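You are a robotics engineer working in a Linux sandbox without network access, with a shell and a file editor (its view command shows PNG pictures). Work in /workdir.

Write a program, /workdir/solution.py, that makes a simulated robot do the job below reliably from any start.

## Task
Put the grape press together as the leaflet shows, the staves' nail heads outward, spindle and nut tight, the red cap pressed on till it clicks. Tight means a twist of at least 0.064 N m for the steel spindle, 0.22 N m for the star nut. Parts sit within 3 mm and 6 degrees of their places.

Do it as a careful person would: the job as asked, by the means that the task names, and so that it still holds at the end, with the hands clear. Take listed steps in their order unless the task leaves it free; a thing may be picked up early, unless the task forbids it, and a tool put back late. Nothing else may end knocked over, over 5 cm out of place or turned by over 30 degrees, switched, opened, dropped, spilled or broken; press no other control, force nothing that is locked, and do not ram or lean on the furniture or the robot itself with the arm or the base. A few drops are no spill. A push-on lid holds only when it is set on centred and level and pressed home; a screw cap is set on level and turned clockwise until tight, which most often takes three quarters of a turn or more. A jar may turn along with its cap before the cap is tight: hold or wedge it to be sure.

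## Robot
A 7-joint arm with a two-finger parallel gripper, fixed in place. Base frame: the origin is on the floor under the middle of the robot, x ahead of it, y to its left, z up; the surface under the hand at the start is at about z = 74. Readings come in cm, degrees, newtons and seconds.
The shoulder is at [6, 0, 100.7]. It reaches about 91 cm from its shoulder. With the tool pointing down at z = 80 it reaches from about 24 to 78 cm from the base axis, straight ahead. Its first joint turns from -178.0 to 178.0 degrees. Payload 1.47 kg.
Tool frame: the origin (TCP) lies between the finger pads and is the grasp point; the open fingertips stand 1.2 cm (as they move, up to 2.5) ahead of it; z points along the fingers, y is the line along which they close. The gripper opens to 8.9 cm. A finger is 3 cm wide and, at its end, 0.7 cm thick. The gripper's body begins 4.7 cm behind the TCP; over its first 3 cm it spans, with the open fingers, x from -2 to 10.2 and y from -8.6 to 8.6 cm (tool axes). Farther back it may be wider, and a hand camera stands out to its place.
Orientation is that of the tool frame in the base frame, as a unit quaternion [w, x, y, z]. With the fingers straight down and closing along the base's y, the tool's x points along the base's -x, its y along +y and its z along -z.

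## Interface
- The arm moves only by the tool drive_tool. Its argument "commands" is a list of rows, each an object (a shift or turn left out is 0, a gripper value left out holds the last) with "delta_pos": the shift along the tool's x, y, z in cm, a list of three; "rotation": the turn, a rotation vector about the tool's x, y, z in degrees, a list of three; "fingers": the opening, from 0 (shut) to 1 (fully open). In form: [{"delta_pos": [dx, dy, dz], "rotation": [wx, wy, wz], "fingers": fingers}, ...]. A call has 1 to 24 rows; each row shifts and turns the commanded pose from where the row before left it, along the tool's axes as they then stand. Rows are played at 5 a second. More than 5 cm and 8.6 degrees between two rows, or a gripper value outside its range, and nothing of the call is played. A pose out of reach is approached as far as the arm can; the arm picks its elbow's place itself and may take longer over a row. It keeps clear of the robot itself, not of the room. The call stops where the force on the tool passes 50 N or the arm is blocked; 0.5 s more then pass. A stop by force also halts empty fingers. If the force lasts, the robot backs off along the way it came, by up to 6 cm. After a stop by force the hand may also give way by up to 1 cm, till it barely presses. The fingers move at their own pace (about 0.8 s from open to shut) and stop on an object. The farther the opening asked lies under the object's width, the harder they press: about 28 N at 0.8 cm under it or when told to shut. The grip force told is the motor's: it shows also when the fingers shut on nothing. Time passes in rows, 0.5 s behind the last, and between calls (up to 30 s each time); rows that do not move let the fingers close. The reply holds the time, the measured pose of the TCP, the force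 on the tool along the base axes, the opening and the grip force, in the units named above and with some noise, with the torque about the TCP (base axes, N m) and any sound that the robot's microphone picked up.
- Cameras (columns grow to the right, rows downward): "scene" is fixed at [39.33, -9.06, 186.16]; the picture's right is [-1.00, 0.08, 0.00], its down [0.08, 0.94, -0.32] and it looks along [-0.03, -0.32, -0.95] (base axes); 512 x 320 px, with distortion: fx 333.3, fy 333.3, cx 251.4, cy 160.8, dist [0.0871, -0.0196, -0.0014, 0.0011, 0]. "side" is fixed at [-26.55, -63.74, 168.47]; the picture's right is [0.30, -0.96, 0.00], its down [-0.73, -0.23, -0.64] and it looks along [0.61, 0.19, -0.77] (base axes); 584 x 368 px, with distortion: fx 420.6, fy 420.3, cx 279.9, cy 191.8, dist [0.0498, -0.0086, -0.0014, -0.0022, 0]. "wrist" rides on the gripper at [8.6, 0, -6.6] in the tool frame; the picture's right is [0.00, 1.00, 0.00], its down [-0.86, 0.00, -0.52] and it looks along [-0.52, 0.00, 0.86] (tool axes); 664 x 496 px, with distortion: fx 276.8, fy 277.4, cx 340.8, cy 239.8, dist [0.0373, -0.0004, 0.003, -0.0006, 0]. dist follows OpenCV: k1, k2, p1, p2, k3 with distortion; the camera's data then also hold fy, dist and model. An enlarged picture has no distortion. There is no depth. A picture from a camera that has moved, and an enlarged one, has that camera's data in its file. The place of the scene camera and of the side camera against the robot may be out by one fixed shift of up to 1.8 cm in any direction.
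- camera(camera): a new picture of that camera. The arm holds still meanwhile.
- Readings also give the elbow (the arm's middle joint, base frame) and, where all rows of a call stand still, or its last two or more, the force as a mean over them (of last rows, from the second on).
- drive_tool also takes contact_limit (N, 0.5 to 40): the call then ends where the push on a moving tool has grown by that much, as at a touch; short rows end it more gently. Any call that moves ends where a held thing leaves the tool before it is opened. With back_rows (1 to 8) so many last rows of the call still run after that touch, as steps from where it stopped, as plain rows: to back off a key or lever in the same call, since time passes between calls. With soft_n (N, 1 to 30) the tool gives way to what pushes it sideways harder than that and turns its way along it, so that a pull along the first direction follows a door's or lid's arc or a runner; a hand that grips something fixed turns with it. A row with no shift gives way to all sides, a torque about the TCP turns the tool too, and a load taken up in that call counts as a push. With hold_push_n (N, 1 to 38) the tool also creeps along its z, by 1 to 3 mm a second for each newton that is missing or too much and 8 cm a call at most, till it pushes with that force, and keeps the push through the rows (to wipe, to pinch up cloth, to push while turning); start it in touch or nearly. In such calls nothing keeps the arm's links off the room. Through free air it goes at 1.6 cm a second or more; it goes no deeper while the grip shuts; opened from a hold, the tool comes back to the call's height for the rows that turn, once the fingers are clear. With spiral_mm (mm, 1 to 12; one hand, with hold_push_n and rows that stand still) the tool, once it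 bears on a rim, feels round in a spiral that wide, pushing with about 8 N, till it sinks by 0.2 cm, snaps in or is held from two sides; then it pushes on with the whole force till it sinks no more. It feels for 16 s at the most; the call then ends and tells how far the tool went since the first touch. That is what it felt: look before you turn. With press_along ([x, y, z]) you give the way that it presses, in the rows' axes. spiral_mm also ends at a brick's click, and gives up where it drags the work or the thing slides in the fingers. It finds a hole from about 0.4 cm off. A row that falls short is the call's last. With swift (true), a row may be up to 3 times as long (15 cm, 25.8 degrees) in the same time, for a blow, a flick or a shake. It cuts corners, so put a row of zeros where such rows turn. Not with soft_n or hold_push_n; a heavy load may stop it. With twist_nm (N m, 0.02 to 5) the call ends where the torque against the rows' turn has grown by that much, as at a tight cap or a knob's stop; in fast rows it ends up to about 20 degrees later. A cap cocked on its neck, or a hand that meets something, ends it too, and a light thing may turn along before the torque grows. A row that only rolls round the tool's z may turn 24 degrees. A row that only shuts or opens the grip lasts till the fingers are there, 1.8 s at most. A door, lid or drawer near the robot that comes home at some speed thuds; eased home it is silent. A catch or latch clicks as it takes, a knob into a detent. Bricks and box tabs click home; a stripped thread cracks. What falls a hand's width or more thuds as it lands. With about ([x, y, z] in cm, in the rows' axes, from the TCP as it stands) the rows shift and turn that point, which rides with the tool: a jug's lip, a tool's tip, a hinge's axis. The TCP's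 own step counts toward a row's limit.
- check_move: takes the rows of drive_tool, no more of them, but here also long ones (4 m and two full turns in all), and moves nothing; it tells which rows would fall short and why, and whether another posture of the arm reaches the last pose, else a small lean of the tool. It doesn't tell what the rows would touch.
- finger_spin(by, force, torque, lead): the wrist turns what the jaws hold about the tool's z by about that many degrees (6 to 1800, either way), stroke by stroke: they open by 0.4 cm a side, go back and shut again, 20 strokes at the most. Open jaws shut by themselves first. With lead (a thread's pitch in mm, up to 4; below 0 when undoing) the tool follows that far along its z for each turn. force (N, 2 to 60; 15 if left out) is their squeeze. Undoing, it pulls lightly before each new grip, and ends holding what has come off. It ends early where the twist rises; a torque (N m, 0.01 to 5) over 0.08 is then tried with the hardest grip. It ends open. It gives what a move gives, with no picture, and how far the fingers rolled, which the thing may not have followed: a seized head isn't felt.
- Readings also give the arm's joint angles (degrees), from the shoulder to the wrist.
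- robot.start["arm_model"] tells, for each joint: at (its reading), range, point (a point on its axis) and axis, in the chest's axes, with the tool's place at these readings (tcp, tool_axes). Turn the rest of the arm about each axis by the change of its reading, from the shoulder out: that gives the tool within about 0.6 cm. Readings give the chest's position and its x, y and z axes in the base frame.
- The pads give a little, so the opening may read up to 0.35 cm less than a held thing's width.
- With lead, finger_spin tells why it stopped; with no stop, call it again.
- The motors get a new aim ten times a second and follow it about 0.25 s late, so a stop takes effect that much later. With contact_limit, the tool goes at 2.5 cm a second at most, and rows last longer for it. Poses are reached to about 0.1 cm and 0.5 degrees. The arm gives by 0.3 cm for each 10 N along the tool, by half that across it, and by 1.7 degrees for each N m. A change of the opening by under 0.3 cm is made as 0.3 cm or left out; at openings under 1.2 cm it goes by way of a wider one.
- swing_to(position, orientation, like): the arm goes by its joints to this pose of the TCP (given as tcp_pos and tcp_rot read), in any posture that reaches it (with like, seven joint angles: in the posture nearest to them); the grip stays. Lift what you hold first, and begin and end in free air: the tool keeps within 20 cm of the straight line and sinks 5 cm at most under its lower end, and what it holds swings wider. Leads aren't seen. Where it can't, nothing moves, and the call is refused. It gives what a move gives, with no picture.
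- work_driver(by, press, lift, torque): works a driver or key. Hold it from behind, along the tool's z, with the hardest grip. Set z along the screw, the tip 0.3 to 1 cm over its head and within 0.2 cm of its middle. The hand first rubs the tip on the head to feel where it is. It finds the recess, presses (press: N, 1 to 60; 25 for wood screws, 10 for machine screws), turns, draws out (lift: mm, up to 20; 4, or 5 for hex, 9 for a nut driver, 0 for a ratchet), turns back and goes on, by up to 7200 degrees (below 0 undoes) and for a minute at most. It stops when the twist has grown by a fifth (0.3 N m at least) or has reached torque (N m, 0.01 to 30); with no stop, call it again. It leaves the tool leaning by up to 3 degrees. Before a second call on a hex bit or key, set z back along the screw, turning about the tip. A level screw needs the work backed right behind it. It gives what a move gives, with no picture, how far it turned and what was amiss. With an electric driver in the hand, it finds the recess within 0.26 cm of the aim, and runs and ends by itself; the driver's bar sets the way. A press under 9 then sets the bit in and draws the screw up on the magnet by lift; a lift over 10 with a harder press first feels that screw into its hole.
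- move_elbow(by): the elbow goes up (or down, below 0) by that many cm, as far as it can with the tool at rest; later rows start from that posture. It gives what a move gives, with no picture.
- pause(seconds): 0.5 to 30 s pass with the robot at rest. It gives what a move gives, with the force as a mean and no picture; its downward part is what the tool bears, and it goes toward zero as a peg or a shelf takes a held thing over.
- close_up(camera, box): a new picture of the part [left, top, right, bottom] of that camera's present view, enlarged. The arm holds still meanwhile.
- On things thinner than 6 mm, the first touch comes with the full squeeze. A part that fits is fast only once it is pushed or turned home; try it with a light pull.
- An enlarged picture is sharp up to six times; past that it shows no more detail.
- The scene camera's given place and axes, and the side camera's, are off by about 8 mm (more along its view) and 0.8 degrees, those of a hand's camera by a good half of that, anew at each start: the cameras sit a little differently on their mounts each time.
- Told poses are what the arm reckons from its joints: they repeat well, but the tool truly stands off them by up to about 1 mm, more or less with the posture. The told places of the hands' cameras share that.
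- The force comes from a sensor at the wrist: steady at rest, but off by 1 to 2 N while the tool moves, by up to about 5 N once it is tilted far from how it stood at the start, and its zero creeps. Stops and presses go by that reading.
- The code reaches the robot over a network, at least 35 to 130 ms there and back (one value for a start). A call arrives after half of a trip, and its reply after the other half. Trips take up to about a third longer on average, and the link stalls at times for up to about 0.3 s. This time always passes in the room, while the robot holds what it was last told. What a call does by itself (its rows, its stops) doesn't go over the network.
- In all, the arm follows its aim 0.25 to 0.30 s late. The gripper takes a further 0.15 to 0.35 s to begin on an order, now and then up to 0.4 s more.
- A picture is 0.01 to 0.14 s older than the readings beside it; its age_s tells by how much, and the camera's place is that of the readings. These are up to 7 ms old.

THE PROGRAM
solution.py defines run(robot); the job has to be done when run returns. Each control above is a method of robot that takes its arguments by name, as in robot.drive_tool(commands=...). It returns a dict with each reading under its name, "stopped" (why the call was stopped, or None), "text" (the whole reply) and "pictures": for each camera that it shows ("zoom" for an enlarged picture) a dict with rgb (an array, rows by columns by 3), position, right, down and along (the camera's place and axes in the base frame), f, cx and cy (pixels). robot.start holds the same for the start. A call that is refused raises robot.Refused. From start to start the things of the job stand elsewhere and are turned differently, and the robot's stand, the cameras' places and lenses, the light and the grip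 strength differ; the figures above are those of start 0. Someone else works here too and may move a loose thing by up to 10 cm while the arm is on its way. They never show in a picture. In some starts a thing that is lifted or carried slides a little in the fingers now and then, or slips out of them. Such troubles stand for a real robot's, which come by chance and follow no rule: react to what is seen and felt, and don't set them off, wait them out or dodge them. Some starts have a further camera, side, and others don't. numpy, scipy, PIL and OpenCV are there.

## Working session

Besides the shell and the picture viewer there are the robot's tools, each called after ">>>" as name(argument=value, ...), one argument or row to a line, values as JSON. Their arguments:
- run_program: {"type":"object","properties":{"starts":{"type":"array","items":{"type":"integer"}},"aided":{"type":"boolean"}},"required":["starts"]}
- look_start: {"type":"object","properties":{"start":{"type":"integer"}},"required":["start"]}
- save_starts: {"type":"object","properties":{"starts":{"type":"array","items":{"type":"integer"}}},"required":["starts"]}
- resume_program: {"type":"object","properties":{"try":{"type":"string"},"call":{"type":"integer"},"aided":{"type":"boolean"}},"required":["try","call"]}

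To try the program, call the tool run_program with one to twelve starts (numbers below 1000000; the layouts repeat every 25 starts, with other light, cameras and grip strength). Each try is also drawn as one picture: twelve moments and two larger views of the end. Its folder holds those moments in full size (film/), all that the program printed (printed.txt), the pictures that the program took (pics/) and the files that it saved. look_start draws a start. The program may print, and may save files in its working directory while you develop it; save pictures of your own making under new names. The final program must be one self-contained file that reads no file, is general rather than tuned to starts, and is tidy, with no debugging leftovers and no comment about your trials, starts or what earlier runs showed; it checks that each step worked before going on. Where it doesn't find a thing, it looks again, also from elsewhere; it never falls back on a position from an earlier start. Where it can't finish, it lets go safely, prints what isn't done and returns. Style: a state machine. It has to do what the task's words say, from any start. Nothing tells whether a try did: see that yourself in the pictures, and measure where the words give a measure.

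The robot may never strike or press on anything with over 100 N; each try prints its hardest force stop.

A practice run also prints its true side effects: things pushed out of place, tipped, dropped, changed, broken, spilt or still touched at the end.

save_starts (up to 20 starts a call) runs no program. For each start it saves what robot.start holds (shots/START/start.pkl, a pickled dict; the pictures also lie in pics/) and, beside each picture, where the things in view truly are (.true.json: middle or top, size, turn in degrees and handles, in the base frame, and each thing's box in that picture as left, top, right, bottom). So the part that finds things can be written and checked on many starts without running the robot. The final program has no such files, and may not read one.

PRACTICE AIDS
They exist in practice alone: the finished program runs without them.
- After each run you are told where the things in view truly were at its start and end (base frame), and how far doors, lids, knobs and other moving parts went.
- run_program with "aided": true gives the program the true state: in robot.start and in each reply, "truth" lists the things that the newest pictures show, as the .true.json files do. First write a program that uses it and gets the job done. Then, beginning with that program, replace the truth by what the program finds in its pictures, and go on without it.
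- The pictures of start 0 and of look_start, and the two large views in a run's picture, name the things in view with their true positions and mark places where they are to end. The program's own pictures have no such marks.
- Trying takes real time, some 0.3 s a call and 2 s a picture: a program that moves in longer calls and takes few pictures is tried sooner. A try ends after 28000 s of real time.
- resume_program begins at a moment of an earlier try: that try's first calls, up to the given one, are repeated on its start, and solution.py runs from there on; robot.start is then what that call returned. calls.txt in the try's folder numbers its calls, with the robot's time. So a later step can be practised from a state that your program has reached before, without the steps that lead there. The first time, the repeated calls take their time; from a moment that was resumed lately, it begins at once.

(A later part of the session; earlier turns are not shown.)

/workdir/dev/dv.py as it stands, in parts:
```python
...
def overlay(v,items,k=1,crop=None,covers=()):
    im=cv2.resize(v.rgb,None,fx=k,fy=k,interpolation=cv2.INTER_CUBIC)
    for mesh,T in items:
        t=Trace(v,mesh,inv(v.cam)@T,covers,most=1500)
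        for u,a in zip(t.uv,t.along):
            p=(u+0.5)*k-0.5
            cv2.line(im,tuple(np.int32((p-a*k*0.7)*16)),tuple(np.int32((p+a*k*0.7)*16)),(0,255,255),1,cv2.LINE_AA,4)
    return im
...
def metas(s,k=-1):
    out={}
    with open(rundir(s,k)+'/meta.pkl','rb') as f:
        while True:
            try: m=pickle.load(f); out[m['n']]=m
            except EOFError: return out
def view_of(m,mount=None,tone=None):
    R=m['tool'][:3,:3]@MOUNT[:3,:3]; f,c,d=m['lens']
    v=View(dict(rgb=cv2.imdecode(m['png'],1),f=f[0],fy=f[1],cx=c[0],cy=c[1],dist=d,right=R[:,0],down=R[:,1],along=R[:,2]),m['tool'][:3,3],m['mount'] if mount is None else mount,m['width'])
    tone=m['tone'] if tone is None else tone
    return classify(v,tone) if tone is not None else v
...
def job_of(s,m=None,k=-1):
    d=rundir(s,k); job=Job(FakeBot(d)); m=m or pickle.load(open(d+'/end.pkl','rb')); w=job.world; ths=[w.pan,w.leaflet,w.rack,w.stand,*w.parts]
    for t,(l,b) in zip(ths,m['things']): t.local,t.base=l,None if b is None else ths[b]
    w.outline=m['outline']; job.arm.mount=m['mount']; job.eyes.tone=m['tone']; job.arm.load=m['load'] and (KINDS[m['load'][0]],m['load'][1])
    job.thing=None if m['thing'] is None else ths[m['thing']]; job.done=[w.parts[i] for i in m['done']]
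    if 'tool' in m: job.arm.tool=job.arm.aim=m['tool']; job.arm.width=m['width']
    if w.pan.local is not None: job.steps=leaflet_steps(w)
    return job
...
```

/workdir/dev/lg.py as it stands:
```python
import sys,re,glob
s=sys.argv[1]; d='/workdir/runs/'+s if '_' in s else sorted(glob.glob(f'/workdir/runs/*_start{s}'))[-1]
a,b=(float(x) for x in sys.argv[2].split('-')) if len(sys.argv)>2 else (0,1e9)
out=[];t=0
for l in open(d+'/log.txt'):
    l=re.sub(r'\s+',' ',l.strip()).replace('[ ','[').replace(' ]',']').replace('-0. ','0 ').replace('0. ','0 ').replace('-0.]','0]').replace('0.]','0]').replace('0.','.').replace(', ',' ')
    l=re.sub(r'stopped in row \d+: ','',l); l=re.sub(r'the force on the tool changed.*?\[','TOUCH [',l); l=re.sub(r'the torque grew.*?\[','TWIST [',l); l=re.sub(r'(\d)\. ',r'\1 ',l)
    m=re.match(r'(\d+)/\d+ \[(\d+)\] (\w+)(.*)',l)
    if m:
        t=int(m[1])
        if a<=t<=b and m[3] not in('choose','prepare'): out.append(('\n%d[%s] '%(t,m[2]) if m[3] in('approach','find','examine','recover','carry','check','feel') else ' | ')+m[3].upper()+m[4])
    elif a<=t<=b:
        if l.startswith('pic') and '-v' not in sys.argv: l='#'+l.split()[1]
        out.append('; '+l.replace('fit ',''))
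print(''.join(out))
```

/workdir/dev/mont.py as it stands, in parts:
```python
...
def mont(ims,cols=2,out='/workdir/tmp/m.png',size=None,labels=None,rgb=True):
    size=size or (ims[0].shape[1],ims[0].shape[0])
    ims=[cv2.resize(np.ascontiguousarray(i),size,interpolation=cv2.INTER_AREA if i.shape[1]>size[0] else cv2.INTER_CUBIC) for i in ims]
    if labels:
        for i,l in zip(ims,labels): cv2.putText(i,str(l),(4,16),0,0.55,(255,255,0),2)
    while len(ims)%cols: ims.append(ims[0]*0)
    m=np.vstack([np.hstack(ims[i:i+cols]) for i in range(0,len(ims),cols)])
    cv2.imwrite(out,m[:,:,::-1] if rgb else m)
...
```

```bash
cd /workdir/dev; cat p4_search.py; ls ../runs
```

```text
# ---------------------------------------------------------------- finding things by colour and outline

MARKS = np.array([(9, 0, 8), (-9, 0, 8), (0, 9, 8), (0, -9, 8), (0, 0, 0)])
WIDE = (0.7, 0.5, 0.35, 0.25, 0.15, 0.1)
FINE = (0.25, 0.15, 0.1, 0.07)


def ramp(x, a, b):
    return np.clip((x - a) / (b - a), 0, 1)


def log_colours(view):
    return np.log(cv2.GaussianBlur(view.rgb.astype(np.float32), (0, 0), 1.0) + 8)


def table_tone(views):
    """The table's colour under this light: the greenest large part of the pictures."""
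    L = np.vstack([log_colours(view)[20:300:2, ::2].reshape(-1, 3) for view in views])
    green = L @ (-0.5, 1, -0.5)
    return np.median(L[green > np.percentile(green, 65)], 0).astype(np.float32)


def classify(view, tone):
    """How much each pixel looks like each material, and which pixels the hand leaves free."""
    r, g, b = np.moveaxis(log_colours(view) - tone, 2, 0)
    u, v, light = r - g, b - g, (r + g + b) / 3
    warm, cool = u - 0.1, v - 0.12
    green = ramp(u + v, 0.15, 0.07) * ramp(u, 0.2, 0.1) * ramp(u, -0.28, -0.16) * ramp(light, -1.3, -0.9)
    neutral = ramp(np.hypot(warm, cool), 0.26, 0.16) * ramp(u + v, 0.07, 0.15)
    free = 1 - cv2.dilate(view.silhouette(view.hand, view.tool), np.ones((7, 7), np.uint8))
    view.colours = {
        "table": green, "grey": neutral * ramp(light, -1.3, -0.9), "white": neutral * ramp(light, -0.15, 0.15),
        "paper": neutral * ramp(light, -0.45, -0.15),
        "wood": ramp(u, 0.08, 0.16) * ramp(u, 1.0, 0.75) * ramp(-cool - 0.55 * warm, 0.0, 0.1),
        "red": np.maximum(ramp(warm, 0.06, 0.2) * ramp(-cool - 0.55 * warm, 0.03, -0.05), ramp(u, 0.8, 1.0)),
        "black": ramp(light, -0.45, -0.85) * ramp(np.hypot(warm, cool), 0.6, 0.4) * (1 - 0.6 * green),
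        "blue": ramp(cool - warm, 0.2, 0.4) * ramp(v, 0.15, 0.3), "free": free.astype(np.float32)}
    return view


def plane_grid(middle, half, scale, z):
    steps = np.arange(-half, half + 1) / scale
    x, y = np.meshgrid(middle[0] + steps, middle[1] + steps)
    return np.dstack([x, y, np.full_like(x, z)])


def table_outline(views):
    """The corners of the green table top, as far as the pictures show it."""
    grid = plane_grid(np.mean([view.cam[:2, 3] for view in views], 0), 80, 1.0, TABLE)
    green = np.max([view.sample(view.colours["table"], uv) * view.inside(uv)
                    for view in views for uv in [view.project(grid)]], 0) > 0.6
    labels, count = ndimage.label(ndimage.binary_opening(green, iterations=2))
    if not count:
        return None
    sizes = ndimage.sum(green, labels, range(1, count + 1))
    keep = np.isin(labels, 1 + np.nonzero(sizes > 0.1 * sizes.max())[0])
    return cv2.convexHull(grid[keep, :2].astype(np.float32))


def find_leaflet(views, pan):
    """The pose of the leaflet that stands behind the press, from the line where it meets the table."""
    x, y = np.meshgrid(np.arange(-50, 51) / 2, np.arange(-6, 7) / 2)
    paper = (np.abs(x) < 21.5) & (y > 0)
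    kernel = (paper / paper.sum() - ~paper / (~paper).sum()).astype(np.float32)
    grid, best = plane_grid((0, 0), 110, 2.0, 0.3)[50:-50], (0.5, None)
    for yaw in range(-40, 41, 2):
        frame = pan @ flat(10, 22, 0, yaw)
        total, count = np.zeros((2, *grid.shape[:2]), np.float32)
        for view in views:
            uv = view.project(apply(frame, grid))
            seen = view.sample(view.colours["free"], uv) * view.inside(uv)
            total += seen * view.sample(view.colours["paper"] - view.colours["table"], uv)
            count += seen
        score = cv2.filter2D(total / np.maximum(count, 1), -1, kernel, borderType=cv2.BORDER_CONSTANT)
        if score.max() > best[0]:
            best = score.max(), frame @ shift(*grid.reshape(-1, 3)[score.argmax(), :2])
    return best[1]


class Search:
    """Looks for one kind of thing in pictures by matching its silhouette to the pixels of its colour.

    Things in `known`, as (kind, pose), are blanked out; of the pan and the rack, only what has the same colour.
    """

    def __init__(self, kind, views, known=()):
        self.kind, self.views = kind, views
        self.scale = float(np.clip(28 / kind.radius, 1.5, 7))
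        self.free = []
        for view in views:
            taken = np.zeros((view.h, view.w), np.uint8)
            for other, T in known:
                own = np.zeros_like(taken)
                for colour, mesh in other.skins:
                    own[view.silhouette(mesh, T) > 0] = colour == kind.colour or other not in (PAN, RACK)
                taken |= own
            self.free.append(view.colours["free"] * (cv2.dilate(taken, np.ones((5, 5), np.uint8)) == 0))

    def seeds(self, height):
        """Middles of patches of the thing's colour on a level, strongest first."""
        found = []
        for view, free in zip(self.views, self.free):
            small = cv2.resize(view.colours[self.kind.colour] * free, None, fx=0.25, fy=0.25,
                               interpolation=cv2.INTER_AREA)
            size = 0.1 * min(self.kind.radius, 12) * view.f[0] / (view.cam[2, 3] - height)
            blurred = cv2.GaussianBlur(small, (0, 0), max(size, 0.8))
            rows, cols = np.nonzero((blurred == ndimage.maximum_filter(blurred, 5)) & (blurred > 0.05))
            if len(rows):
                found += zip(blurred[rows, cols], view.on_level(np.c_[cols, rows] * 4 + 1.5, height))
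        seeds = []
        for _, p in sorted(found, key=lambda f: -f[0]):
            if all(np.linalg.norm(p - q) > 0.5 * self.kind.radius + 0.5 for q in seeds):
                seeds.append(p)
        return seeds

    def best_views(self, middle):
        """The three pictures, with their free pixels, that show a place best."""
        patch = plane_grid(middle, 4, 4 / self.kind.radius, middle[2])

        def merit(pair):
            uv = pair[0].project(patch)
            shown = (pair[0].sample(pair[1], uv) * pair[0].inside(uv)).mean()
            return shown ** 2 / np.linalg.norm(pair[0].cam[:3, 3] - middle)

        return sorted(zip(self.views, self.free), key=merit)[-3:]

    def match(self, poses, window):
        """For poses with a common middle: the score of each at its best level shift, and the shifted pose."""
        middle, scale = apply(poses[0], self.kind.centre), self.scale
        half, slack = int((1.5 * self.kind.radius + 1) * scale), int(window * scale)
        grid = plane_grid(middle, half + slack, scale, middle[2])
        band = cv2.getStructuringElement(cv2.MORPH_ELLIPSE, (11, 11))
        gain, seen = np.zeros((2, len(poses), 2 * slack + 1, 2 * slack + 1), np.float32)
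        for view, free in self.best_views(middle):
            uv, eye = view.project(grid), view.cam[:3, 3]
            visible = view.sample(free, uv) * view.inside(uv)
            evidence = [view.sample(view.colours[colour], uv) * visible for colour, _ in self.kind.skins]
            for k, T in enumerate(poses):
                covered = np.zeros((2 * half + 1,) * 2, np.uint8)
                for (_, mesh), plane in zip(self.kind.skins[::-1], evidence[::-1]):
                    rays = apply(T, mesh.V) - eye
                    P = eye + rays * (middle[2] - eye[2]) / np.minimum(rays[:, 2:], -1)
                    mask = fill((P - middle)[:, :2] * scale + half, mesh, apply(inv(T), eye), covered.shape) > covered
                    covered |= mask
                    ring = cv2.dilate(mask.astype(np.uint8), band) > covered
                    kernel = (mask / max(mask.sum(), 1) - ring / max(ring.sum(), 1)).astype(np.float32)
                    gain[k] += cv2.matchTemplate(plane, kernel, cv2.TM_CCORR)
                    seen[k] += cv2.matchTemplate(visible, np.maximum(kernel, 0), cv2.TM_CCORR)
        scores = gain / np.maximum(seen, 0.8 * len(self.kind.skins))
        found = []
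        for T, score in zip(poses, scores):
            row, col = np.unravel_index(score.argmax(), score.shape)
            found.append((float(score.max()), shift((col - slack) / scale, (row - slack) / scale) @ T))
        return found

    def around(self, place, rests, window):
        """The best ways of lying near a place on a level, best first, as (score, pose)."""
        found = []
        for rest in rests:
            spins = [0] if self.kind.round and tilt_of(rest) % 179 < 1 else range(0, 360, 12)
            tried = sorted(self.match([flat(*place, a) @ rest for a in spins], window), key=lambda f: -f[0])
            for score, T in tried[:1] + [f for f in tried if self.kind.offset(f[1], tried[0][1])[1] > 60][:1]:
                middle = apply(T, self.kind.centre)
                near = [shift(*middle) @ turn(z=a) @ shift(*-middle) @ T for a in ((-8, -4, 0, 4, 8) if spins != [0] else (0,))]
                found.append(max(self.match(near, 0.15 * self.kind.radius + 0.3), key=lambda f: f[0]))
        return sorted(found, key=lambda f: -f[0])


def fit_pose(mesh, T, views, sigma, reaches, covers=(), frame=None):
    """Refines a pose by the edges in the pictures. Covers, as (mesh, pose), may hide some of them.

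    Sigma is in the axes of `frame`, or in the base axes about the thing's middle.
    Returns the pose and the share of its edges that the pictures bear out.
    """
    frame = shift(*apply(T, mesh.centre())) if frame is None else frame
    local = inv(frame) @ T
    eyes = [inv(view.cam) for view in views]
    hiding = [[(other, eye @ U) for other, U in [(view.hand, view.tool), *covers]] for view, eye in zip(views, eyes)]
    x, shares, _ = fit_edges(sigma, lambda y: [(view, mesh, eye @ frame @ nudge(y) @ local, hidden)
                                               for view, eye, hidden in zip(views, eyes, hiding)], reaches)
    return frame @ nudge(x) @ local, float(np.mean(sorted(shares)[len(shares) // 2:]))


def colour_share(kind, T, view, covers=()):
    """How much of the thing's visible surface has its colour in a picture."""
    P = apply(T, kind.dots[::len(kind.dots) // 400 + 1])
    P = P[view.inside(view.project(P))]
    for other, U in [(view.hand, view.tool), *covers]:
        P = P[~other.hides(apply(inv(U), view.cam[:3, 3]), apply(inv(U), P))]
    return float(view.sample(view.colours[kind.colour], view.project(P)[None]).mean()) if len(P) > 5 else 0.0


def calibrate(views, pan):
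    """The wrist camera's pose on the hand, and the pan's pose, from pictures of the pan."""
    sightings = []
    for view in views:
        start = Search(PAN, [view]).match([pan], 2.5)[0][1]
        ray = unit(apply(start, (0, 0, 7)) - view.cam[:3, 3])
        T, share = max((fit_pose(PAN.mesh, shift(*ray * d) @ start, [view], (1, 1, 1, 0.7, 0.7, 2), WIDE)
                        for d in (-1.4, -0.7, 0, 0.7, 1.4)), key=lambda f: f[1])
        if share > 0.62:
            sightings.append((view.tool, apply(inv(view.cam) @ T, MARKS)))

    if len(sightings) < 4:
        return None

    def errors(x):
        marks = apply(pan @ flat(x[6], x[7], 0, x[8]), MARKS)
        gaps = [apply(tool @ MOUNT @ nudge(x), seen) - marks for tool, seen in sightings]
        return np.r_[np.ravel(gaps) / 0.08, x[:6] / 0.5]

    x = least_squares(errors, np.zeros(9), loss="soft_l1").x
    return MOUNT @ nudge(x), pan @ flat(x[6], x[7], 0, x[8])


002_start1
003_start0
004_start4
005_start4
006_start4
007_start4
008_start4
009_start4
010_start4
011_start4
012_start4
013_start4
014_start4
015_start4
016_start4
017_start4
018_start4
019_start4
020_start0
020_start1
020_start10
020_start11
020_start2
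020_start3
020_start4
020_start5
020_start6
020_start7
020_start8
020_start9
021_start0
021_start1
021_start10
021_start11
021_start3
021_start6
021_start7
021_start9
022_start1
022_start4
022_start9
```

```bash
cd /workdir/dev; python lg.py 4 | cut -c1-900 | sed -n '1,200p' | grep -v stave | head -80
```

```text
 | SURVEY; #1; #2; #3 | CALIBRATE; #4; #5; #6 | IDENTIFY; #7; #8
52[0] APPROACH spindle w1.2 o2.8 take [-36 46 88 0 0 -6.] leave [12 53 94 0 0 -84.] -> pan; #9; stand+ r.25 s.78 [-.16 -.1 0] [0 0 0]; spindle r.25 s.84 [-.01 0 0] [-.1 .1 0]; colour .51 | GRASP
85[0] CARRY w 1.15 F [-.3 0 -1.3]; #10; spindle r.25 s.70 [.02 0 .01] [-.1 -.4 0]; pan+ r.25 s.75 [.03 -.01 -.01] [0 0 0] | LOWER; stop TOUCH [58 11.32 94.26] F [-.2 .1 .6] M [.0 -.01 .0] w 1.15 | START_THREAD [.08 .08 .24] F [-.2 .1 .6] | RELEASE [-.01 .26 .34] F [-2.8 -.9 -5.] | SCREW_SPINDLE; stop the twist at the wrist rose to the torque asked for [57.93 11.42 93.37] F [-.2 .0 .4] M [.0 -.03 -.01] w 1.84
234[0] CHECK; #11; pan+ r.25 s.78 [-.03 -.08 -.01] [0 0 0]; spindle r.50 s.87 [-.03 -.02 .08] [.2 -.2 0]; colour .33
236[1] APPROACH drain grid w2.2 o3.8 take [-21 65 79 36 -6 9.] leave [12 52 86 36 3 -4.] -> pan; #12; drain grid r.70 s.93 [-.08 .08 0] [0 0 .1] | GRASP
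255[1] CARRY w 2.2 F [-.4 -.1 -.6]; #13; drain grid r.25 s.90 [-.02 -.02 .06] [.1 .2 0]; pan+ r.25 s.73 [-.03 .06 0] [0 0 0] | LOWER; stop TOUCH [56.64 1.97 9.56] F [-2.2 -.2 -.4] M [.05 -.06 .03] w 2.2
267[1] FEEL [.02 -.05 4.81] F [-2.2 -.2 -.4]
268[1] CARRY w 2.2 F [-4 -.6 -1.]; #14; drain grid r.25 s.90 [-.01 0 -.01] [0 -.4 -.1]; pan+ r.25 s.73 [0 .03 0] [0 0 0] | LOWER; stop TOUCH [56.72 11.05 99.48] F [-.9 -.4 -.8] M [.02 .0 .01] w 2.2
275[1] FEEL [.07 .04 13.74] F [-.9 -.4 -.8] | LOWER; stop TOUCH [56.63 11.03 89.88] F [-4.5 -1.5 .9] M [.02 -.03 .0] w 2.2
290[1] FEEL [-.03 .01 4.14] F [-4.5 -1.5 .9]
291[1] CARRY w 2.2 F [-4.6 -2 -2.4]; #15; drain grid r.25 s.90 [-.03 0 -.02] [0 -1.2 0]; pan+ r.25 s.72 [0 .03 0] [0 0 -.1] | LOWER; stop TOUCH [56.83 11.06 99.68] F [-.5 -.3 -.6] M [.02 -.05 .01] w 2.2
298[1] FEEL [.18 .05 13.97] F [-.5 -.3 -.6] | LOWER | RELEASE [-.05 -.03 .13] F [-.4 -.4 -.4]
315[1] CHECK; #16; pan+ r.25 s.65 [.03 -.11 -.02] [0 0 0]; drain grid r.50 s.89 [-.01 -.01 .05] [.4 -.3 0]
417[4] FEEL [.13 -.07 1.35] F [-.3 -.2 .3]
644[12] APPROACH hoop w1.0 o2.6 take [39 41 77 0 0 -54.] leave [21 56 91 0 0 -66.] -> pan; #48; hoop r.70 s.80 [-.2 -.08 -.01] [.1 0 .6] | GRASP; TROUBLE the fingers missed the hoop
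657[12] RECOVER
658[12] APPROACH hoop w1.0 o2.6 take [39 41 77 0 0 -55.] leave [21 56 91 0 0 -66.] -> pan; #49; hoop r.70 s.01 [-.06 -.07 0] [0 0 0]; colour .00
662[12] FIND; #50; #51; hoop r.70 s.66 [-.14 -.02 0] [0 0 .3]; hoop r.70 s.65 [-.13 -.02 0] [0 0 -.4]
675[12] EXAMINE; #52; #53; #54; hoop r.90 s.70 [-.04 -.22 .05] [1.5 -.7 .5]; hoop r.90 s.64 [-.09 -.16 .05] [.6 -1.6 -1.8]
688[12] APPROACH hoop w1.0 o2.6 take [33 36 77 1 1 -64.] leave [21 56 91 0 0 -66.] -> pan; #55; hoop r.70 s.68 [.07 .15 0] [-.1 0 .2] | GRASP
699[12] CARRY w 1.01 F [.1 -.1 -2.5]; #56; hoop r.25 s.58 [-.09 0 .16] [0 .8 0]; pan+ r.25 s.69 [-.01 0 -.01] [0 0 -.1] | LOWER | RELEASE [-.16 -.05 .15] F [.1 .2 -.8]
712[12] CHECK; #57; pan+ r.25 s.66 [.03 0 -.01] [0 0 .1]; hoop r.50 s.74 [-.01 .08 -.02] [-.9 -.4 .2]
714[13] APPROACH pressing board w3.96 o5.6 take [-20 52 83 0 0 46.] leave [12 54 91 0 0 16.] -> pan; #58; pressing board r.70 s.88 [-.1 .05 0] [0 0 0] | GRASP
734[13] CARRY w 4.0 F [.1 -.1 -.6]; #59; pressing board r.25 s.74 [-.05 -.02 .05] [.2 -.7 0]; pan+ r.25 s.80 [-.09 -.02 0] [0 0 0] | LOWER; stop TOUCH [59.07 11.22 93.44] F [.0 -.2 -.2] M [.04 .02 -.02] w 4.0
747[13] FEEL [-.2 -.1 1.7] F [0 -.2 -.2]
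748[13] CARRY w 4.0 F [-.1 -.2 -.5]; #60; pressing board r.25 s.49 [.08 -.01 0] [0 .6 0]; pressing board r.70 s.75 [-.17 -.01 .02] [0 -1.9 -.1]; pressing board r.70 s.76 [-.21 0 -.31] [0 -1.6 0]; pressing board r.70 s.39 [-.38 -.01 .02] [.1 -2.9 0]; pressing board r.70 s.39 [.02 .01 .14] [-.2 .5 -.1]; pressing board r.70 s.76 [.67 0 -.18] [0 8 -.1]; pressing board r.70 s.33 [-.39 -.01 .26] [.1 -3.6 .1]; pressing board r.70 s.33 [-.15 -.01 -.08] [.2 .6 .1]; pan+ r.25 s.77 [.01 0 0] [0 0 0] | LOWER | RELEASE [.01 -.08 -.09] F [-.3 -.6 2.8]
762[13] CHECK; #61; pan+ r.25 s.76 [-.02 -.01 -.01] [0 0 0]; pressing board r.50 s.97 [.05 .01 -.21] [.2 .4 -.1]
765[14] APPROACH pressing board w3.96 o5.6 take [-33 59 83 0 0 0] leave [13 52 91 0 0 -163.] -> pan; #62; pressing board r.70 s.86 [-.13 .04 0] [0 0 0] | GRASP
777[14] CARRY w 4.0 F [.2 0 -.6]; #63; pressing board r.25 s.83 [0 -.01 .08] [.1 -.3 0]; pan+ r.25 s.80 [.03 .13 0] [0 0 0] | LOWER | RELEASE [-.08 -.06 -.06] F [-.1 .1 .9]
800[14] CHECK; #64; pan+ r.25 s.73 [-.01 .02 -.01] [0 0 0]; pressing board r.50 s.84 [-.05 .04 -.08] [-.4 -.4 .3]
802[15] APPROACH thrust plate w5.55 o7.2 take [-3 34 76 0 0 7.] leave [12 53 93 0 0 16.] -> pan; #65; thrust plate r.70 s.66 [-.14 .06 0] [0 0 .1] | GRASP
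821[15] CARRY w 5.47 F [.1 .2 -1.7]; #66; thrust plate r.25 s.82 [-.05 -.01 .04] [-.2 -.7 0]; pan+ r.25 s.82 [-.03 -.16 0] [0 0 0] | LOWER | RELEASE [-.16 -.04 -.02] F [.4 -.1 -1.8]
832[15] CHECK; #67; pan+ r.25 s.77 [-.01 .03 0] [0 0 .1]; thrust plate r.50 s.74 [.04 -.01 .12] [.1 .1 0]
834[16] APPROACH star nut w5.4 o7.0 take [-21 40 77 0 0 -41.] leave [12 53 95 0 0 -74.] -> pan; #68; star nut r.70 s.34 [-.21 .05 0] [0 0 0]
840[16] FIND; #69; #70; star nut r.70 s.71 [-.12 .03 .01] [0 0 -.5]; star nut r.70 s.35 [-.14 -.01 0] [0 0 -.1]; star nut r.70 s.34 [.13 -.01 0] [0 0 -1.1]; star nut r.70 s.40 [-.45 .21 0] [0 0 2.4]
850[16] EXAMINE; #71; #72; #73; star nut r.90 s.58 [0 .05 .18] [1 -.5 -.8]; star nut r.90 s.34 [.07 -.13 -.18] [-2.8 5.6 -1.4]; star nut r.90 s.31 [-.07 .06 -.15] [2.3 2.6 -1.4]
863[16] APPROACH star nut w5.4 o7.0 take [-22 39 77 0 1 -43.] leave [12 53 95 0 0 -74.] -> pan; #74; star nut r.70 s.60 [.03 .04 0] [0 0 .4] | GRASP
874[16] CARRY w 5.4 F [0 .3 -1.5]; #75; star nut r.25 s.58 [.06 -.01 .04] [-.1 1.1 0]; pan+ r.25 s.76 [.1 .02 0] [0 0 -.1] | LOWER; stop TOUCH [57.78 11.04 98.44] F [-.1 .0 .4] M [.03 .01 .0] w 5.4
882[16] FEEL [-.12 -.13 2.74] F [-.1 0 .4]
884[16] CARRY w 5.4 F [-.2 .1 -1.4]; #76; star nut r.25 s.64 [-.02 -.01 .02] [-.1 .4 -.1]; pan+ r.25 s.78 [0 .01 0] [0 0 0] | LOWER; stop TOUCH [57.88 11.32 95.88] F [.1 3.1 .2] M [.07 -.02 -.01] w 5.4 | RELEASE [-.04 .12 .16] F [.1 3.1 .2] | SCREW_NUT; stop TWIST [57.84 11.17 94.96] F [.2 .3 -.2] M [-.08 -.02 -.12] w 5.4; stop TWIST [57.89 11.4 95.03] F [.6 .6 .0] M [.06 .05 -.24] w 5.4; stop TWIST [57.9 11.39 95.07] F [-.6 .1 -.1] M [.03 -.04 -.23] w 5.4; stop TWIST [57.9 11.46 95.08] F [.2 .9 -.3] M [.09 .04 -.29] w 5.4
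1039[16] CHECK; #77; pan+ r.25 s.76 [0 -.05 0] [0 0 0]; star nut r.50 s.48 [0 -.01 .08] [0 -.1 -.5]; colour .51
1041[17] APPROACH cap w2.18 o3.8 take [-15 28 77 0 0 35.] leave [12 53 97 0 0 -4.] -> pan; #78; cap r.70 s.86 [-.11 .08 0] [0 0 0] | GRASP
1056[17] CARRY w 2.16 F [-.1 .3 -.2]; #79; cap r.25 s.90 [-.02 -.01 .03] [-.1 .4 0]; pan+ r.25 s.78 [-.04 .01 0] [0 0 0] | LOWER; stop TOUCH [58.18 11.37 97.58] F [-.4 .3 .0] M [.03 .04 -.02] w 2.16
1064[17] FEEL [.02 -.07 .53] F [-.4 .3 0]
1065[17] CARRY w 2.16 F [0 .2 -.2]; #80; cap r.25 s.89 [-.03 -.01 0] [0 -1 0]; pan+ r.25 s.76 [-.01 .01 0] [0 0 0] | LOWER; stop TOUCH [58.2 11.47 97.66] F [-.4 .2 .1] M [-.02 .04 -.01] w 2.16
1071[17] FEEL [.03 .03 .6] F [-.4 .2 .1]; stop it sank and bears again or is held from two sides; the commanded pose is now the measured o [58.11 11.46 97.03] F [-1.5 .0 3.2] M [.01 .02 -.02] w 2.16 | LOWER | RELEASE [.04 0 -.05] F [-1.7 -.2 5.9] | PRESS_CAP; stop TOUCH [57.96 11.37 98.62] F [-.1 .1 .5] M [.02 -.01 -.01] w .0; stop None snap [57.92 11.37 98.49] F [-3.2 -.7 13.4] M [-.06 .13 -.01] w .0
1093[17] CHECK; #81; pan+ r.25 s.82 [-.01 .01 0] [0 0 0]; cap r.50 s.85 [0 -.01 .12] [-.1 0 0]
1096[18] APPROACH cup w5.55 o7.2 take [-27 31 79 0 0 3.] leave [-5 51 80 0 0 59.] -> pan; #82; cup r.70 s.82 [-.14 -.07 -.01] [0 0 -.1] | GRASP
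1108[18] CARRY w 5.47 F [.4 .3 -.6]; #83; cup r.25 s.81 [-.1 -.03 .1] [.1 -.5 0]; pan+ r.25 s.67 [-.01 -.05 -.01] [0 0 0] | LOWER; stop TOUCH [56.85 -4.62 79.96] F [.0 .9 .2] M [.05 -.01 .0] w 5.47 | RELEASE [.03 -.01 .11] F [0 .9 .2]
1119[18] CHECK; #84; pan+ r.25 s.65 [.07 0 0] [0 0 .1]; cup r.50 s.87 [.02 -.01 .15] [.2 .2 0]
1121[19] EXAMINE; #85; #86; #87; spout r.90 s.80 [.03 .06 .24] [-.7 -.8 -.6]; spout r.90 s.57 [.11 .06 -.04] [2.1 9 -3.3]; spout r.90 s.55 [.08 .4 -.01] [-2 0 -2.]; spout r.90 s.53 [.13 .33 .09] [-3.4 8.4 -.9]; spout r.90 s.46 [.09 .22 .34] [7 4.1 -1.2]; spout r.90 s.47 [-.15 .22 .33] [4.4 4.2 -3.6]
1137[19] APPROACH spout w2.5 o3.3 take [27 60 78 19 -21 47.] leave [27 63 77 15 -23 57.] -> table; #88; spout r.70 s.89 [-.01 .04 0] [0 0 .2] | GRASP
1170[19] CARRY w 2.59 F [.1 .2 -.5]; #89; spout r.25 s.63 [.01 -.03 .04] [-.1 -.2 -.1] | LOWER; stop TOUCH [61.66 27.88 77.69] F [.4 .2 .1] M [-.01 -.02 -.03] w 2.59 | RELEASE [-.13 -.2 .28] F [.4 .2 .1]
1178[19] CHECK
1180[19] APPROACH spout w2.5 o3.3 take [25 63 78 -13 19 55.] leave [-1 51 83 0 0 92.] -> pan; #90; spout r.70 s.83 [-.2 -.2 0] [0 0 .3] | GRASP
1193[19] CARRY w 2.59 F [.5 .6 -.2]; #91; spout r.25 s.67 [0 0 0] [0 -.2 .3]; pan+ r.25 s.81 [-.09 .06 0] [0 0 .1] | LOWER; stop TOUCH [57.15 -.88 83.1] F [.1 1.8 .8] M [.08 .03 -.01] w 2.59 | RELEASE [.02 .07 .13] F [.1 1.8 .8]
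1208[19] CHECK; #92; pan+ r.25 s.75 [-.03 -.01 -.02] [0 0 0]; spout r.50 s.75 [.03 .01 .22] [-.8 .7 .2] | REVIEW | PARK | REPORT
```

```bash
cd /workdir; ls runs/022_start4 runs/022_start4/film; ls tmp 2>/dev/null | head -50; ls dev; ls dev/tmp | head -80
```

```text
runs/022_start4:
calls.txt
end.pkl
film
film.png
log.txt
meta.pkl
pics
printed.txt
solution.py
start.pkl

runs/022_start4/film:
00_0s.png
01_42s.png
02_91s.png
03_129s.png
04_186s.png
05_265s.png
06_388s.png
07_488s.png
08_673s.png
09_924s.png
10_1026s.png
11_1216s.png
M4.npy
M4b.npy
M4c.npy
a.png
a.txt
b.png
c.png
found.pkl
m.png
mounts.pkl
pairs.pkl
par.pkl
world0.pkl
world1.pkl
world10.pkl
world11.pkl
world2.pkl
world3.pkl
world4.pkl
world5.pkl
world6.pkl
world7.pkl
world8.pkl
world9.pkl
build.sh
dv.py
e1.py
e2.py
e3.py
e4.py
e5.py
e6.py
e7.py
e8.py
ed.py
lg.py
lib0.py
lib1.py
look.sh
m1.py
m2.py
m3.py
m4.py
m5.py
m6.py
m7.py
m8.py
m9.py
mont.py
p0_head.py
p1_mesh.py
p2_parts.py
p3_view.py
p4_search.py
p5_arm.py
p6_world.py
p7_eyes.py
p8_job.py
t1.py
t10.py
t11.py
t12.py
t13.py
t14.py
t15.py
t16.py
t2.py
t3.py
t4.py
t5.py
t6.py
t7.py
t8.py
t9.py
z_dev.pyls: cannot access 'dev/tmp': No such file or directory
```

View /workdir/runs/022_start4/film.png

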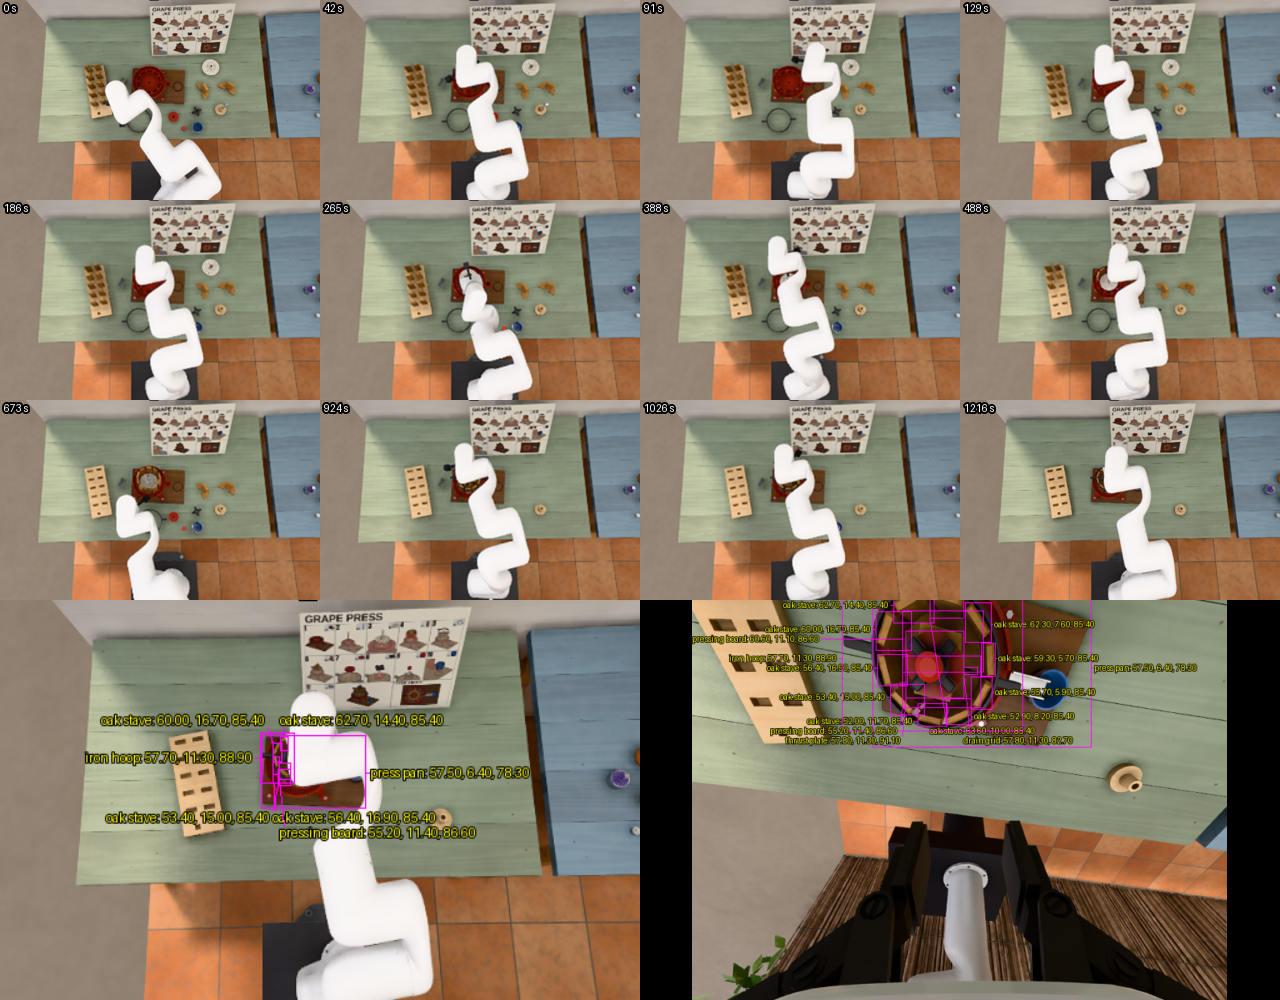

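```bash
cd /workdir/dev; cat mont.py; python lg.py 9 | cut -c1-700 | tail -32; python lg.py 1 | cut -c1-500 | tail -22
```

```text
import pickle, numpy as np, cv2, sys
def mont(ims,cols=2,out='/workdir/tmp/m.png',size=None,labels=None,rgb=True):
    size=size or (ims[0].shape[1],ims[0].shape[0])
    ims=[cv2.resize(np.ascontiguousarray(i),size,interpolation=cv2.INTER_AREA if i.shape[1]>size[0] else cv2.INTER_CUBIC) for i in ims]
    if labels:
        for i,l in zip(ims,labels): cv2.putText(i,str(l),(4,16),0,0.55,(255,255,0),2)
    while len(ims)%cols: ims.append(ims[0]*0)
    m=np.vstack([np.hstack(ims[i:i+cols]) for i in range(0,len(ims),cols)])
    cv2.imwrite(out,m[:,:,::-1] if rgb else m)
if __name__=='__main__':
    S=pickle.load(open(sys.argv[1]+'/shots.pkl','rb'))
    sel=[(i,s) for i,s in enumerate(S) if s[0] in sys.argv[2].split(',')]
    cols=int(sys.argv[3]) if len(sys.argv)>3 else 2
    mont([s[1]['rgb'] for i,s in sel],cols,labels=[i for i,s in sel],size=(664,496),out='/workdir/tmp/'+(sys.argv[4] if len(sys.argv)>4 else 'm')+'.png')
472[8] CARRY w .81 F [.1 .5 -.8]; #34; stave r.25 s.53 [.03 0 .01] [.1 .1 0]; stave r.70 s.50 [0 0 .05] [.1 .1 .1]; stave r.70 s.47 [-.19 0 -.09] [.1 0 .1]; stave r.70 s.51 [.14 .01 -.03] [-.1 2.5 .2]; stave r.70 s.49 [.02 .01 -.09] [0 .7 0]; stave r.70 s.40 [.03 .02 -.04] [-.2 2.3 .1]; stave r.70 s.41 [-.09 .02 -.07] [-.3 -.8 .1]; stave r.70 s.22 [.03 0 0] [0 .8 0]; pan+ r.25 s.75 [-.03 -.04 0] [0 0 0] | LOWER | RELEASE [.01 -.05 .85] F [.8 .5 -.4]
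486[8] CHECK; #35; pan+ r.25 s.74 [.06 .01 0] [0 0 0]; stave r.50 s.89 [.02 -.03 -.02] [.3 .3 -.1]
488[9] APPROACH stave w.8 o2.4 take [79 72 85 6 8 -54.] leave [64 56 91 8 6 -36.] -> pan; #36; rack+ r.25 s.90 [.03 .13 -.02] [0 0 .1]; stave r.25 s.90 [-.01 .02 0] [-.3 .2 0] | GRASP
503[9] CARRY w .81 F [.4 .6 .4]; #37; stave r.25 s.57 [-.01 .04 0] [-.4 -.6 -.1]; pan+ r.25 s.74 [-.05 .02 0] [0 0 .2] | LOWER | RELEASE [-.09 0 .92] F [1.2 1 -.4]
515[9] CHECK; #38; pan+ r.25 s.71 [.01 .05 0] [0 0 0]; stave r.50 s.89 [-.01 .04 .1] [-.5 -.2 -.2]
517[10] APPROACH stave w.8 o2.4 take [74 74 85 10 17 -59.] leave [58 54 91 -8 18 -114.] -> pan; #39; rack+ r.25 s.95 [.01 .03 -.01] [0 0 -.1]; stave r.25 s.90 [-.01 .01 0] [-.1 .1 .3] | GRASP
529[10] CARRY w .81 F [.5 .8 .2]; #40; stave r.25 s.53 [0 .01 0] [-.1 -.5 0]; stave r.70 s.53 [-.03 .01 .02] [-.2 -.5 0]; stave r.70 s.56 [-.06 .01 -.18] [-.1 0 0]; stave r.70 s.62 [-.1 .01 -.08] [0 -1.8 -.2]; stave r.70 s.31 [-.29 .04 -.15] [-.4 -1.8 -.2]; stave r.70 s.24 [.36 -.01 .16] [0 2.5 .1]; stave r.70 s.34 [-.15 .04 -.08] [-.4 -.6 -.2]; stave r.70 s.44 [-.17 -.01 -.1] [-.1 -1.7 .1]; pan+ r.25 s.73 [-.05 -.04 0] [0 0 -.1] | LOWER | RELEASE [-.04 0 -.06] F [3.1 -1.1 1.2]
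542[10] CHECK; #41; pan+ r.25 s.73 [.02 -.02 0] [0 0 0]; stave r.50 s.90 [-.02 0 .07] [0 -.2 .1]
544[11] APPROACH stave w.8 o2.4 take [77 76 85 22 33 -57.] leave [61 54 91 10 39 -75.] -> pan; #42; rack+ r.25 s.97 [.03 .02 0] [0 0 0]; stave r.25 s.91 [.01 0 0] [0 0 0] | GRASP
558[11] CARRY w .81 F [1.1 .8 1.]; #43; stave r.25 s.48 [.04 0 -.01] [0 -.3 0]; stave r.70 s.48 [0 0 .03] [0 -.4 0]; stave r.70 s.44 [.07 0 -.1] [0 -.1 0]; stave r.70 s.47 [-.09 0 -.04] [0 1 -.1]; stave r.70 s.32 [-.16 0 -.19] [-.1 -1.8 0]; stave r.70 s.45 [.19 -.01 .02] [-.1 .9 .1]; stave r.70 s.34 [-.02 .01 0] [-.1 -1 -.1]; stave r.70 s.53 [.21 -.01 .08] [-.1 1.7 .1]; pan+ r.25 s.67 [0 .12 0] [0 0 .2] | LOWER | RELEASE [-.02 .01 .06] F [1.3 0 2.5]
572[11] CHECK; #44; pan+ r.25 s.67 [.06 -.01 0] [0 0 -.2]; stave r.50 s.91 [-.03 .02 .06] [-.3 -.3 -.1]
574[12] APPROACH hoop w1.0 o2.6 take [79 46 77 0 0 -60] leave [67 62 91 0 0 -69.] -> pan; #45; hoop r.70 s.89 [.25 -.01 0] [0 0 .2] | GRASP
584[12] CARRY w 1.0 F [-.7 .3 -2.4]; #46; hoop r.25 s.82 [-.03 .08 -.07] [.2 -.7 -.5]; pan+ r.25 s.67 [-.05 -.06 0] [0 0 0] | LOWER | RELEASE [.04 .14 .04] F [-.3 .4 -1.3]
596[12] CHECK; #47; pan+ r.25 s.70 [.04 .02 0] [0 0 0]; hoop r.50 s.91 [.04 -.1 -.04] [.3 .2 -.7]
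599[13] APPROACH pressing board w3.96 o5.6 take [27 55 83 0 0 -23.] leave [59 61 91 0 0 13.] -> pan; #48; pressing board r.70 s.77 [.25 -.19 0] [0 .1 -.4] | GRASP
610[13] CARRY w 4.0 F [-.5 .2 -.9]; #49; pressing board r.25 s.67 [.02 .06 .01] [-.6 -.9 -.2]; pan+ r.25 s.77 [-.07 -.06 0] [0 0 -.1] | LOWER; stop TOUCH [36.83 52.11 93.32] F [-.5 .4 -.2] M [-.04 -.07 -.02] w 4.0
623[13] FEEL [.05 -.04 1.78] F [-.5 .4 -.2]
624[13] CARRY w 4.0 F [-.2 .3 -.7]; #50; pressing board r.25 s.72 [-.13 .01 0] [0 -1.4 0]; pan+ r.25 s.78 [.02 -.03 0] [0 0 0] | LOWER; stop TOUCH [36.7 52.22 93.25] F [-.8 .9 .0] M [-.14 -.09 -.03] w 4.0
635[13] FEEL [-.04 .11 1.73] F [-.8 .9 0] | LOWER; stop TOUCH [37.02 52.46 92.85] F [.2 3.2 -1.2] M [.12 -.21 -.02] w 4.0
654[13] FEEL [.12 -.04 1.33] F [.2 3.2 -1.2]
655[13] CARRY w 4.0 F [-.1 1.1 -1.3]; #51; pressing board r.25 s.41 [.02 -.06 .02] [.5 -.5 .1]; pressing board r.70 s.76 [-.08 -.12 -.23] [1.2 -6.1 .5]; pressing board r.70 s.45 [-.33 -.07 -.04] [.7 -1.4 .2]; pressing board r.70 s.57 [-.17 -.08 -.34] [.9 1.8 .3]; pressing board r.70 s.36 [.08 .02 .15] [-.2 -1.1 -.2]; pressing board r.70 s.76 [.68 -.12 -.37] [1.3 3.9 .4]; pressing board r.70 s.44 [-.09 -.01 .25] [.2 -3.2 -.1]; pressing board r.70 s.33 [-.03 .01 -.05] [-.1 .8 0]; pan+ r.25 s.75 [-.03 .01 0] [0 0 -.1] | LOWER; stop TOUCH [36.44 52.08 92.88] F [-.7 1.1 -.1] M [-.14 -.13 -.04] w 4.0
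667[13] FEEL [-.05 -.06 1.69] F [-.7 1.1 -.1] | LOWER; stop TOUCH [36.77 52.06 92.52] F [.0 2.4 -.6] M [-.04 -.25 -.05] w 4.0
686[13] FEEL [.1 0 1.33] F [0 2.4 -.6]; TROUBLE the pressing board does not go in
686[13] RECOVER
687[13] CARRY w 4.0 F [-.8 1.7 -1.]; #52; pressing board r.25 s.43 [.04 .01 0] [0 .7 .1]; pressing board r.70 s.51 [-.31 .05 0] [-.6 -2.8 -.2]; pressing board r.70 s.43 [-.2 0 -.15] [0 .7 0]; pressing board r.70 s.27 [-.11 .03 -.07] [-.4 -.1 0]; pressing board r.70 s.44 [-.1 .03 .17] [-.3 -1.1 0]; pressing board r.70 s.52 [.35 .08 -.22] [-.9 4.5 -.2]; pressing board r.70 s.44 [-.12 .06 -.02] [-.7 -.2 .1]; pressing board r.70 s.40 [-.22 0 -.19] [-.1 1.9 -.1]; pan+ r.25 s.76 [.01 .04 0] [0 0 .2] | LOWER; stop TOUCH [36.64 52.04 92.47] F [-.7 1.6 .2] M [-.17 -.17 -.07] w 4.0
699[13] FEEL [-.07 -.03 1.29] F [-.7 1.6 .2]; TROUBLE the pressing board does not go in
699[13] RECOVER
700[13] CARRY w 4.0 F [-1.2 1.3 -.8]; #53; pressing board r.25 s.55 [-.04 .03 0] [-.3 -.5 -.2]; pressing board r.70 s.55 [-.06 .05 -.03] [-.5 -1 -.3]; pressing board r.70 s.61 [-.13 .05 -.13] [-.5 1 -.4]; pressing board r.70 s.32 [-.08 .04 -.06] [-.4 0 -.2]; pressing board r.70 s.42 [.02 .01 .16] [-.1 -.4 -.1]; pressing board r.70 s.54 [.61 .03 -.21] [-.3 6.7 .1]; pressing board r.70 s.47 [-.28 .02 .29] [-.2 -3.8 -.3]; pressing board r.70 s.37 [-.37 0 -.11] [0 .4 -.1]; pan+ r.25 s.77 [.01 .02 0] [0 0 .1] | LOWER; stop TOUCH [36.83 52.26 92.46] F [-.8 1.6 .5] M [-.17 -.19 -.06] w 4.0
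712[13] FEEL [-.09 0 .97] F [-.8 1.6 .5]; TROUBLE the pressing board does not go in
712[13] RECOVER
713[13] CARRY w 4.0 F [-1.5 1 -.8]; #54; pressing board r.25 s.59 [-.07 .01 -.03] [-.1 -1.2 -.1]; pan+ r.25 s.76 [0 -.04 0] [0 0 -.2] | LOWER; stop TOUCH [36.81 52.3 92.33] F [-.5 1.7 -.2] M [-.13 -.21 -.07] w 4.0
725[13] FEEL [-.04 .1 .88] F [-.5 1.7 -.2]; TROUBLE the pressing board does not go in | GIVE_UP | PARK | REPORT
 | SURVEY; #1; #2; #3 | CALIBRATE; #4; #5; #6 | IDENTIFY; #7; #8 | MAKE_ROOM
49[0] APPROACH hoop w1.0 o2.6 take [43 48 77 0 0 -88.] leave [86 56 77 0 0 -4.] -> table; #9; hoop r.70 s.90 [.05 -.19 -.03] [0 0 .6] | GRASP
85[0] CARRY w 1.0 F [-.1 -.1 -2.4]; #10; hoop r.25 s.98 [0 .03 .03] [-.1 -.2 .2] | LOWER; stop TOUCH [9.96 55.62 76.7] F [-.4 .0 -1.6] M [-.16 -.06 -.01] w 1.0 | RELEASE [-.02 -.02 -.03] F [-.4 0 -1.6]
96[0] CHECK | MAKE_ROOM
97[0] APPROACH thrust plate w5.55 o7.2 take [35 54 76 0 0 5.] leave [2 64 76 0 0 2.] -> table; #11; thrust plate r.70 s.82 [.05 -.06 0] [0 0 0] | GRASP
111[0] CARRY w 5.55 F [-.1 .1 -1.9]; #12; thrust plate r.25 s.90 [-.05 .04 .05] [-.1 .1 -.1] | LOWER; stop TOUCH [7.53 2.23 76.22] F [.5 .3 -.1] M [-.09 -.01 .02] w 5.55 | RELEASE [.26 .19 -.06] F [.5 .3 -.1]
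121[0] CHECK | MAKE_ROOM
122[0] APPROACH star nut w5.4 o7.0 take [25 55 77 0 0 -20] leave [21 56 77 0 0 -9.] -> table; #13; star nut r.70 s.11 [.01 .02 0] [0 0 .1]; colour .00
127[0] FIND; #14; #15; star nut r.70 s.86 [.04 -.08 .01] [0 0 -.4]; star nut r.70 s.51 [.02 -.05 0] [0 0 .2]; star nut r.70 s.55 [-.03 .03 0] [0 0 .2]; star nut r.70 s.48 [.63 .34 0] [0 0 -.8] | MAKE_ROOM
137[0] APPROACH pan w.52 o2.1 take [45 61 84 0 0 87.] leave [47 52 84 0 0 89.] -> table; #16; pan+ r.25 s.84 [-.06 0 -.02] [0 0 0] | GRASP; stop TOUCH [49.06 43.21 85.12] F [-.4 -.4 .7] M [.01 -.05 .0] w 2.12; TROUBLE the fingers met something on their way to the pan
147[0] RECOVER | MAKE_ROOM
149[0] APPROACH pan w.52 o2.1 take [45 61 84 0 0 87.] leave [43 52 84 0 0 85.] -> table; #17; pan+ r.25 s.82 [0 -.04 -.02] [0 0 0] | GRASP; stop TOUCH [48.76 42.87 84.33] F [-.3 .2 .8] M [-.02 .0 .01] w 2.12; TROUBLE the fingers met something on their way to the pan
155[0] RECOVER | MAKE_ROOM
156[0] APPROACH pan w.52 o2.1 take [45 61 84 0 0 87.] leave [45 52 84 0 0 87.] -> table; #18; pan+ r.25 s.83 [.02 .04 -.02] [0 0 0] | GRASP; stop TOUCH [48.98 42.93 84.34] F [-.5 .0 1.0] M [-.05 -.04 .01] w 2.12; TROUBLE the fingers met something on their way to the pan
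163[0] RECOVER | MAKE_ROOM
165[0] APPROACH pan w.52 o2.1 take [45 61 84 0 0 87.] leave [47 52 84 0 0 89.] -> table; #19; pan+ r.25 s.82 [-.01 -.01 -.03] [0 0 0] | GRASP; stop TOUCH [48.85 42.91 84.34] F [-.5 -.6 1.2] M [.04 -.03 .01] w 2.12; TROUBLE the fingers met something on their way to the pan | GIVE_UP | PARK | REPORT
```

```bash
cd /workdir/dev; cat > t17.py <<'E'
from dv import *
M=metas(9); ims=[]
for n in (49,50,51,53):
    m=M[n]; v=view_of(m); job=job_of(9,m)
    T=v.tool@m['load'][1]
    ims.append(overlay(v,[],1)[60:460,120:560])
M=metas(1); m=M[17]; v=view_of(m); ims.append(v.rgb[60:460,120:560])
M=metas(4); m=M[61]; v=view_of(m); ims.append(v.rgb[60:460,120:560])
mont(ims,3)
E
python t17.py; ls ../runs/003_start0 ../runs/002_start1 ../runs/002_start1/pics | head -60
```

```text
../runs/002_start1:
pics

../runs/002_start1/pics:
000_scene.json
000_scene.png
000_side.json
000_side.png
000_wrist.json
000_wrist.png

../runs/003_start0:
calls.txt
film
film.png
pics
printed.txt
solution.py
```

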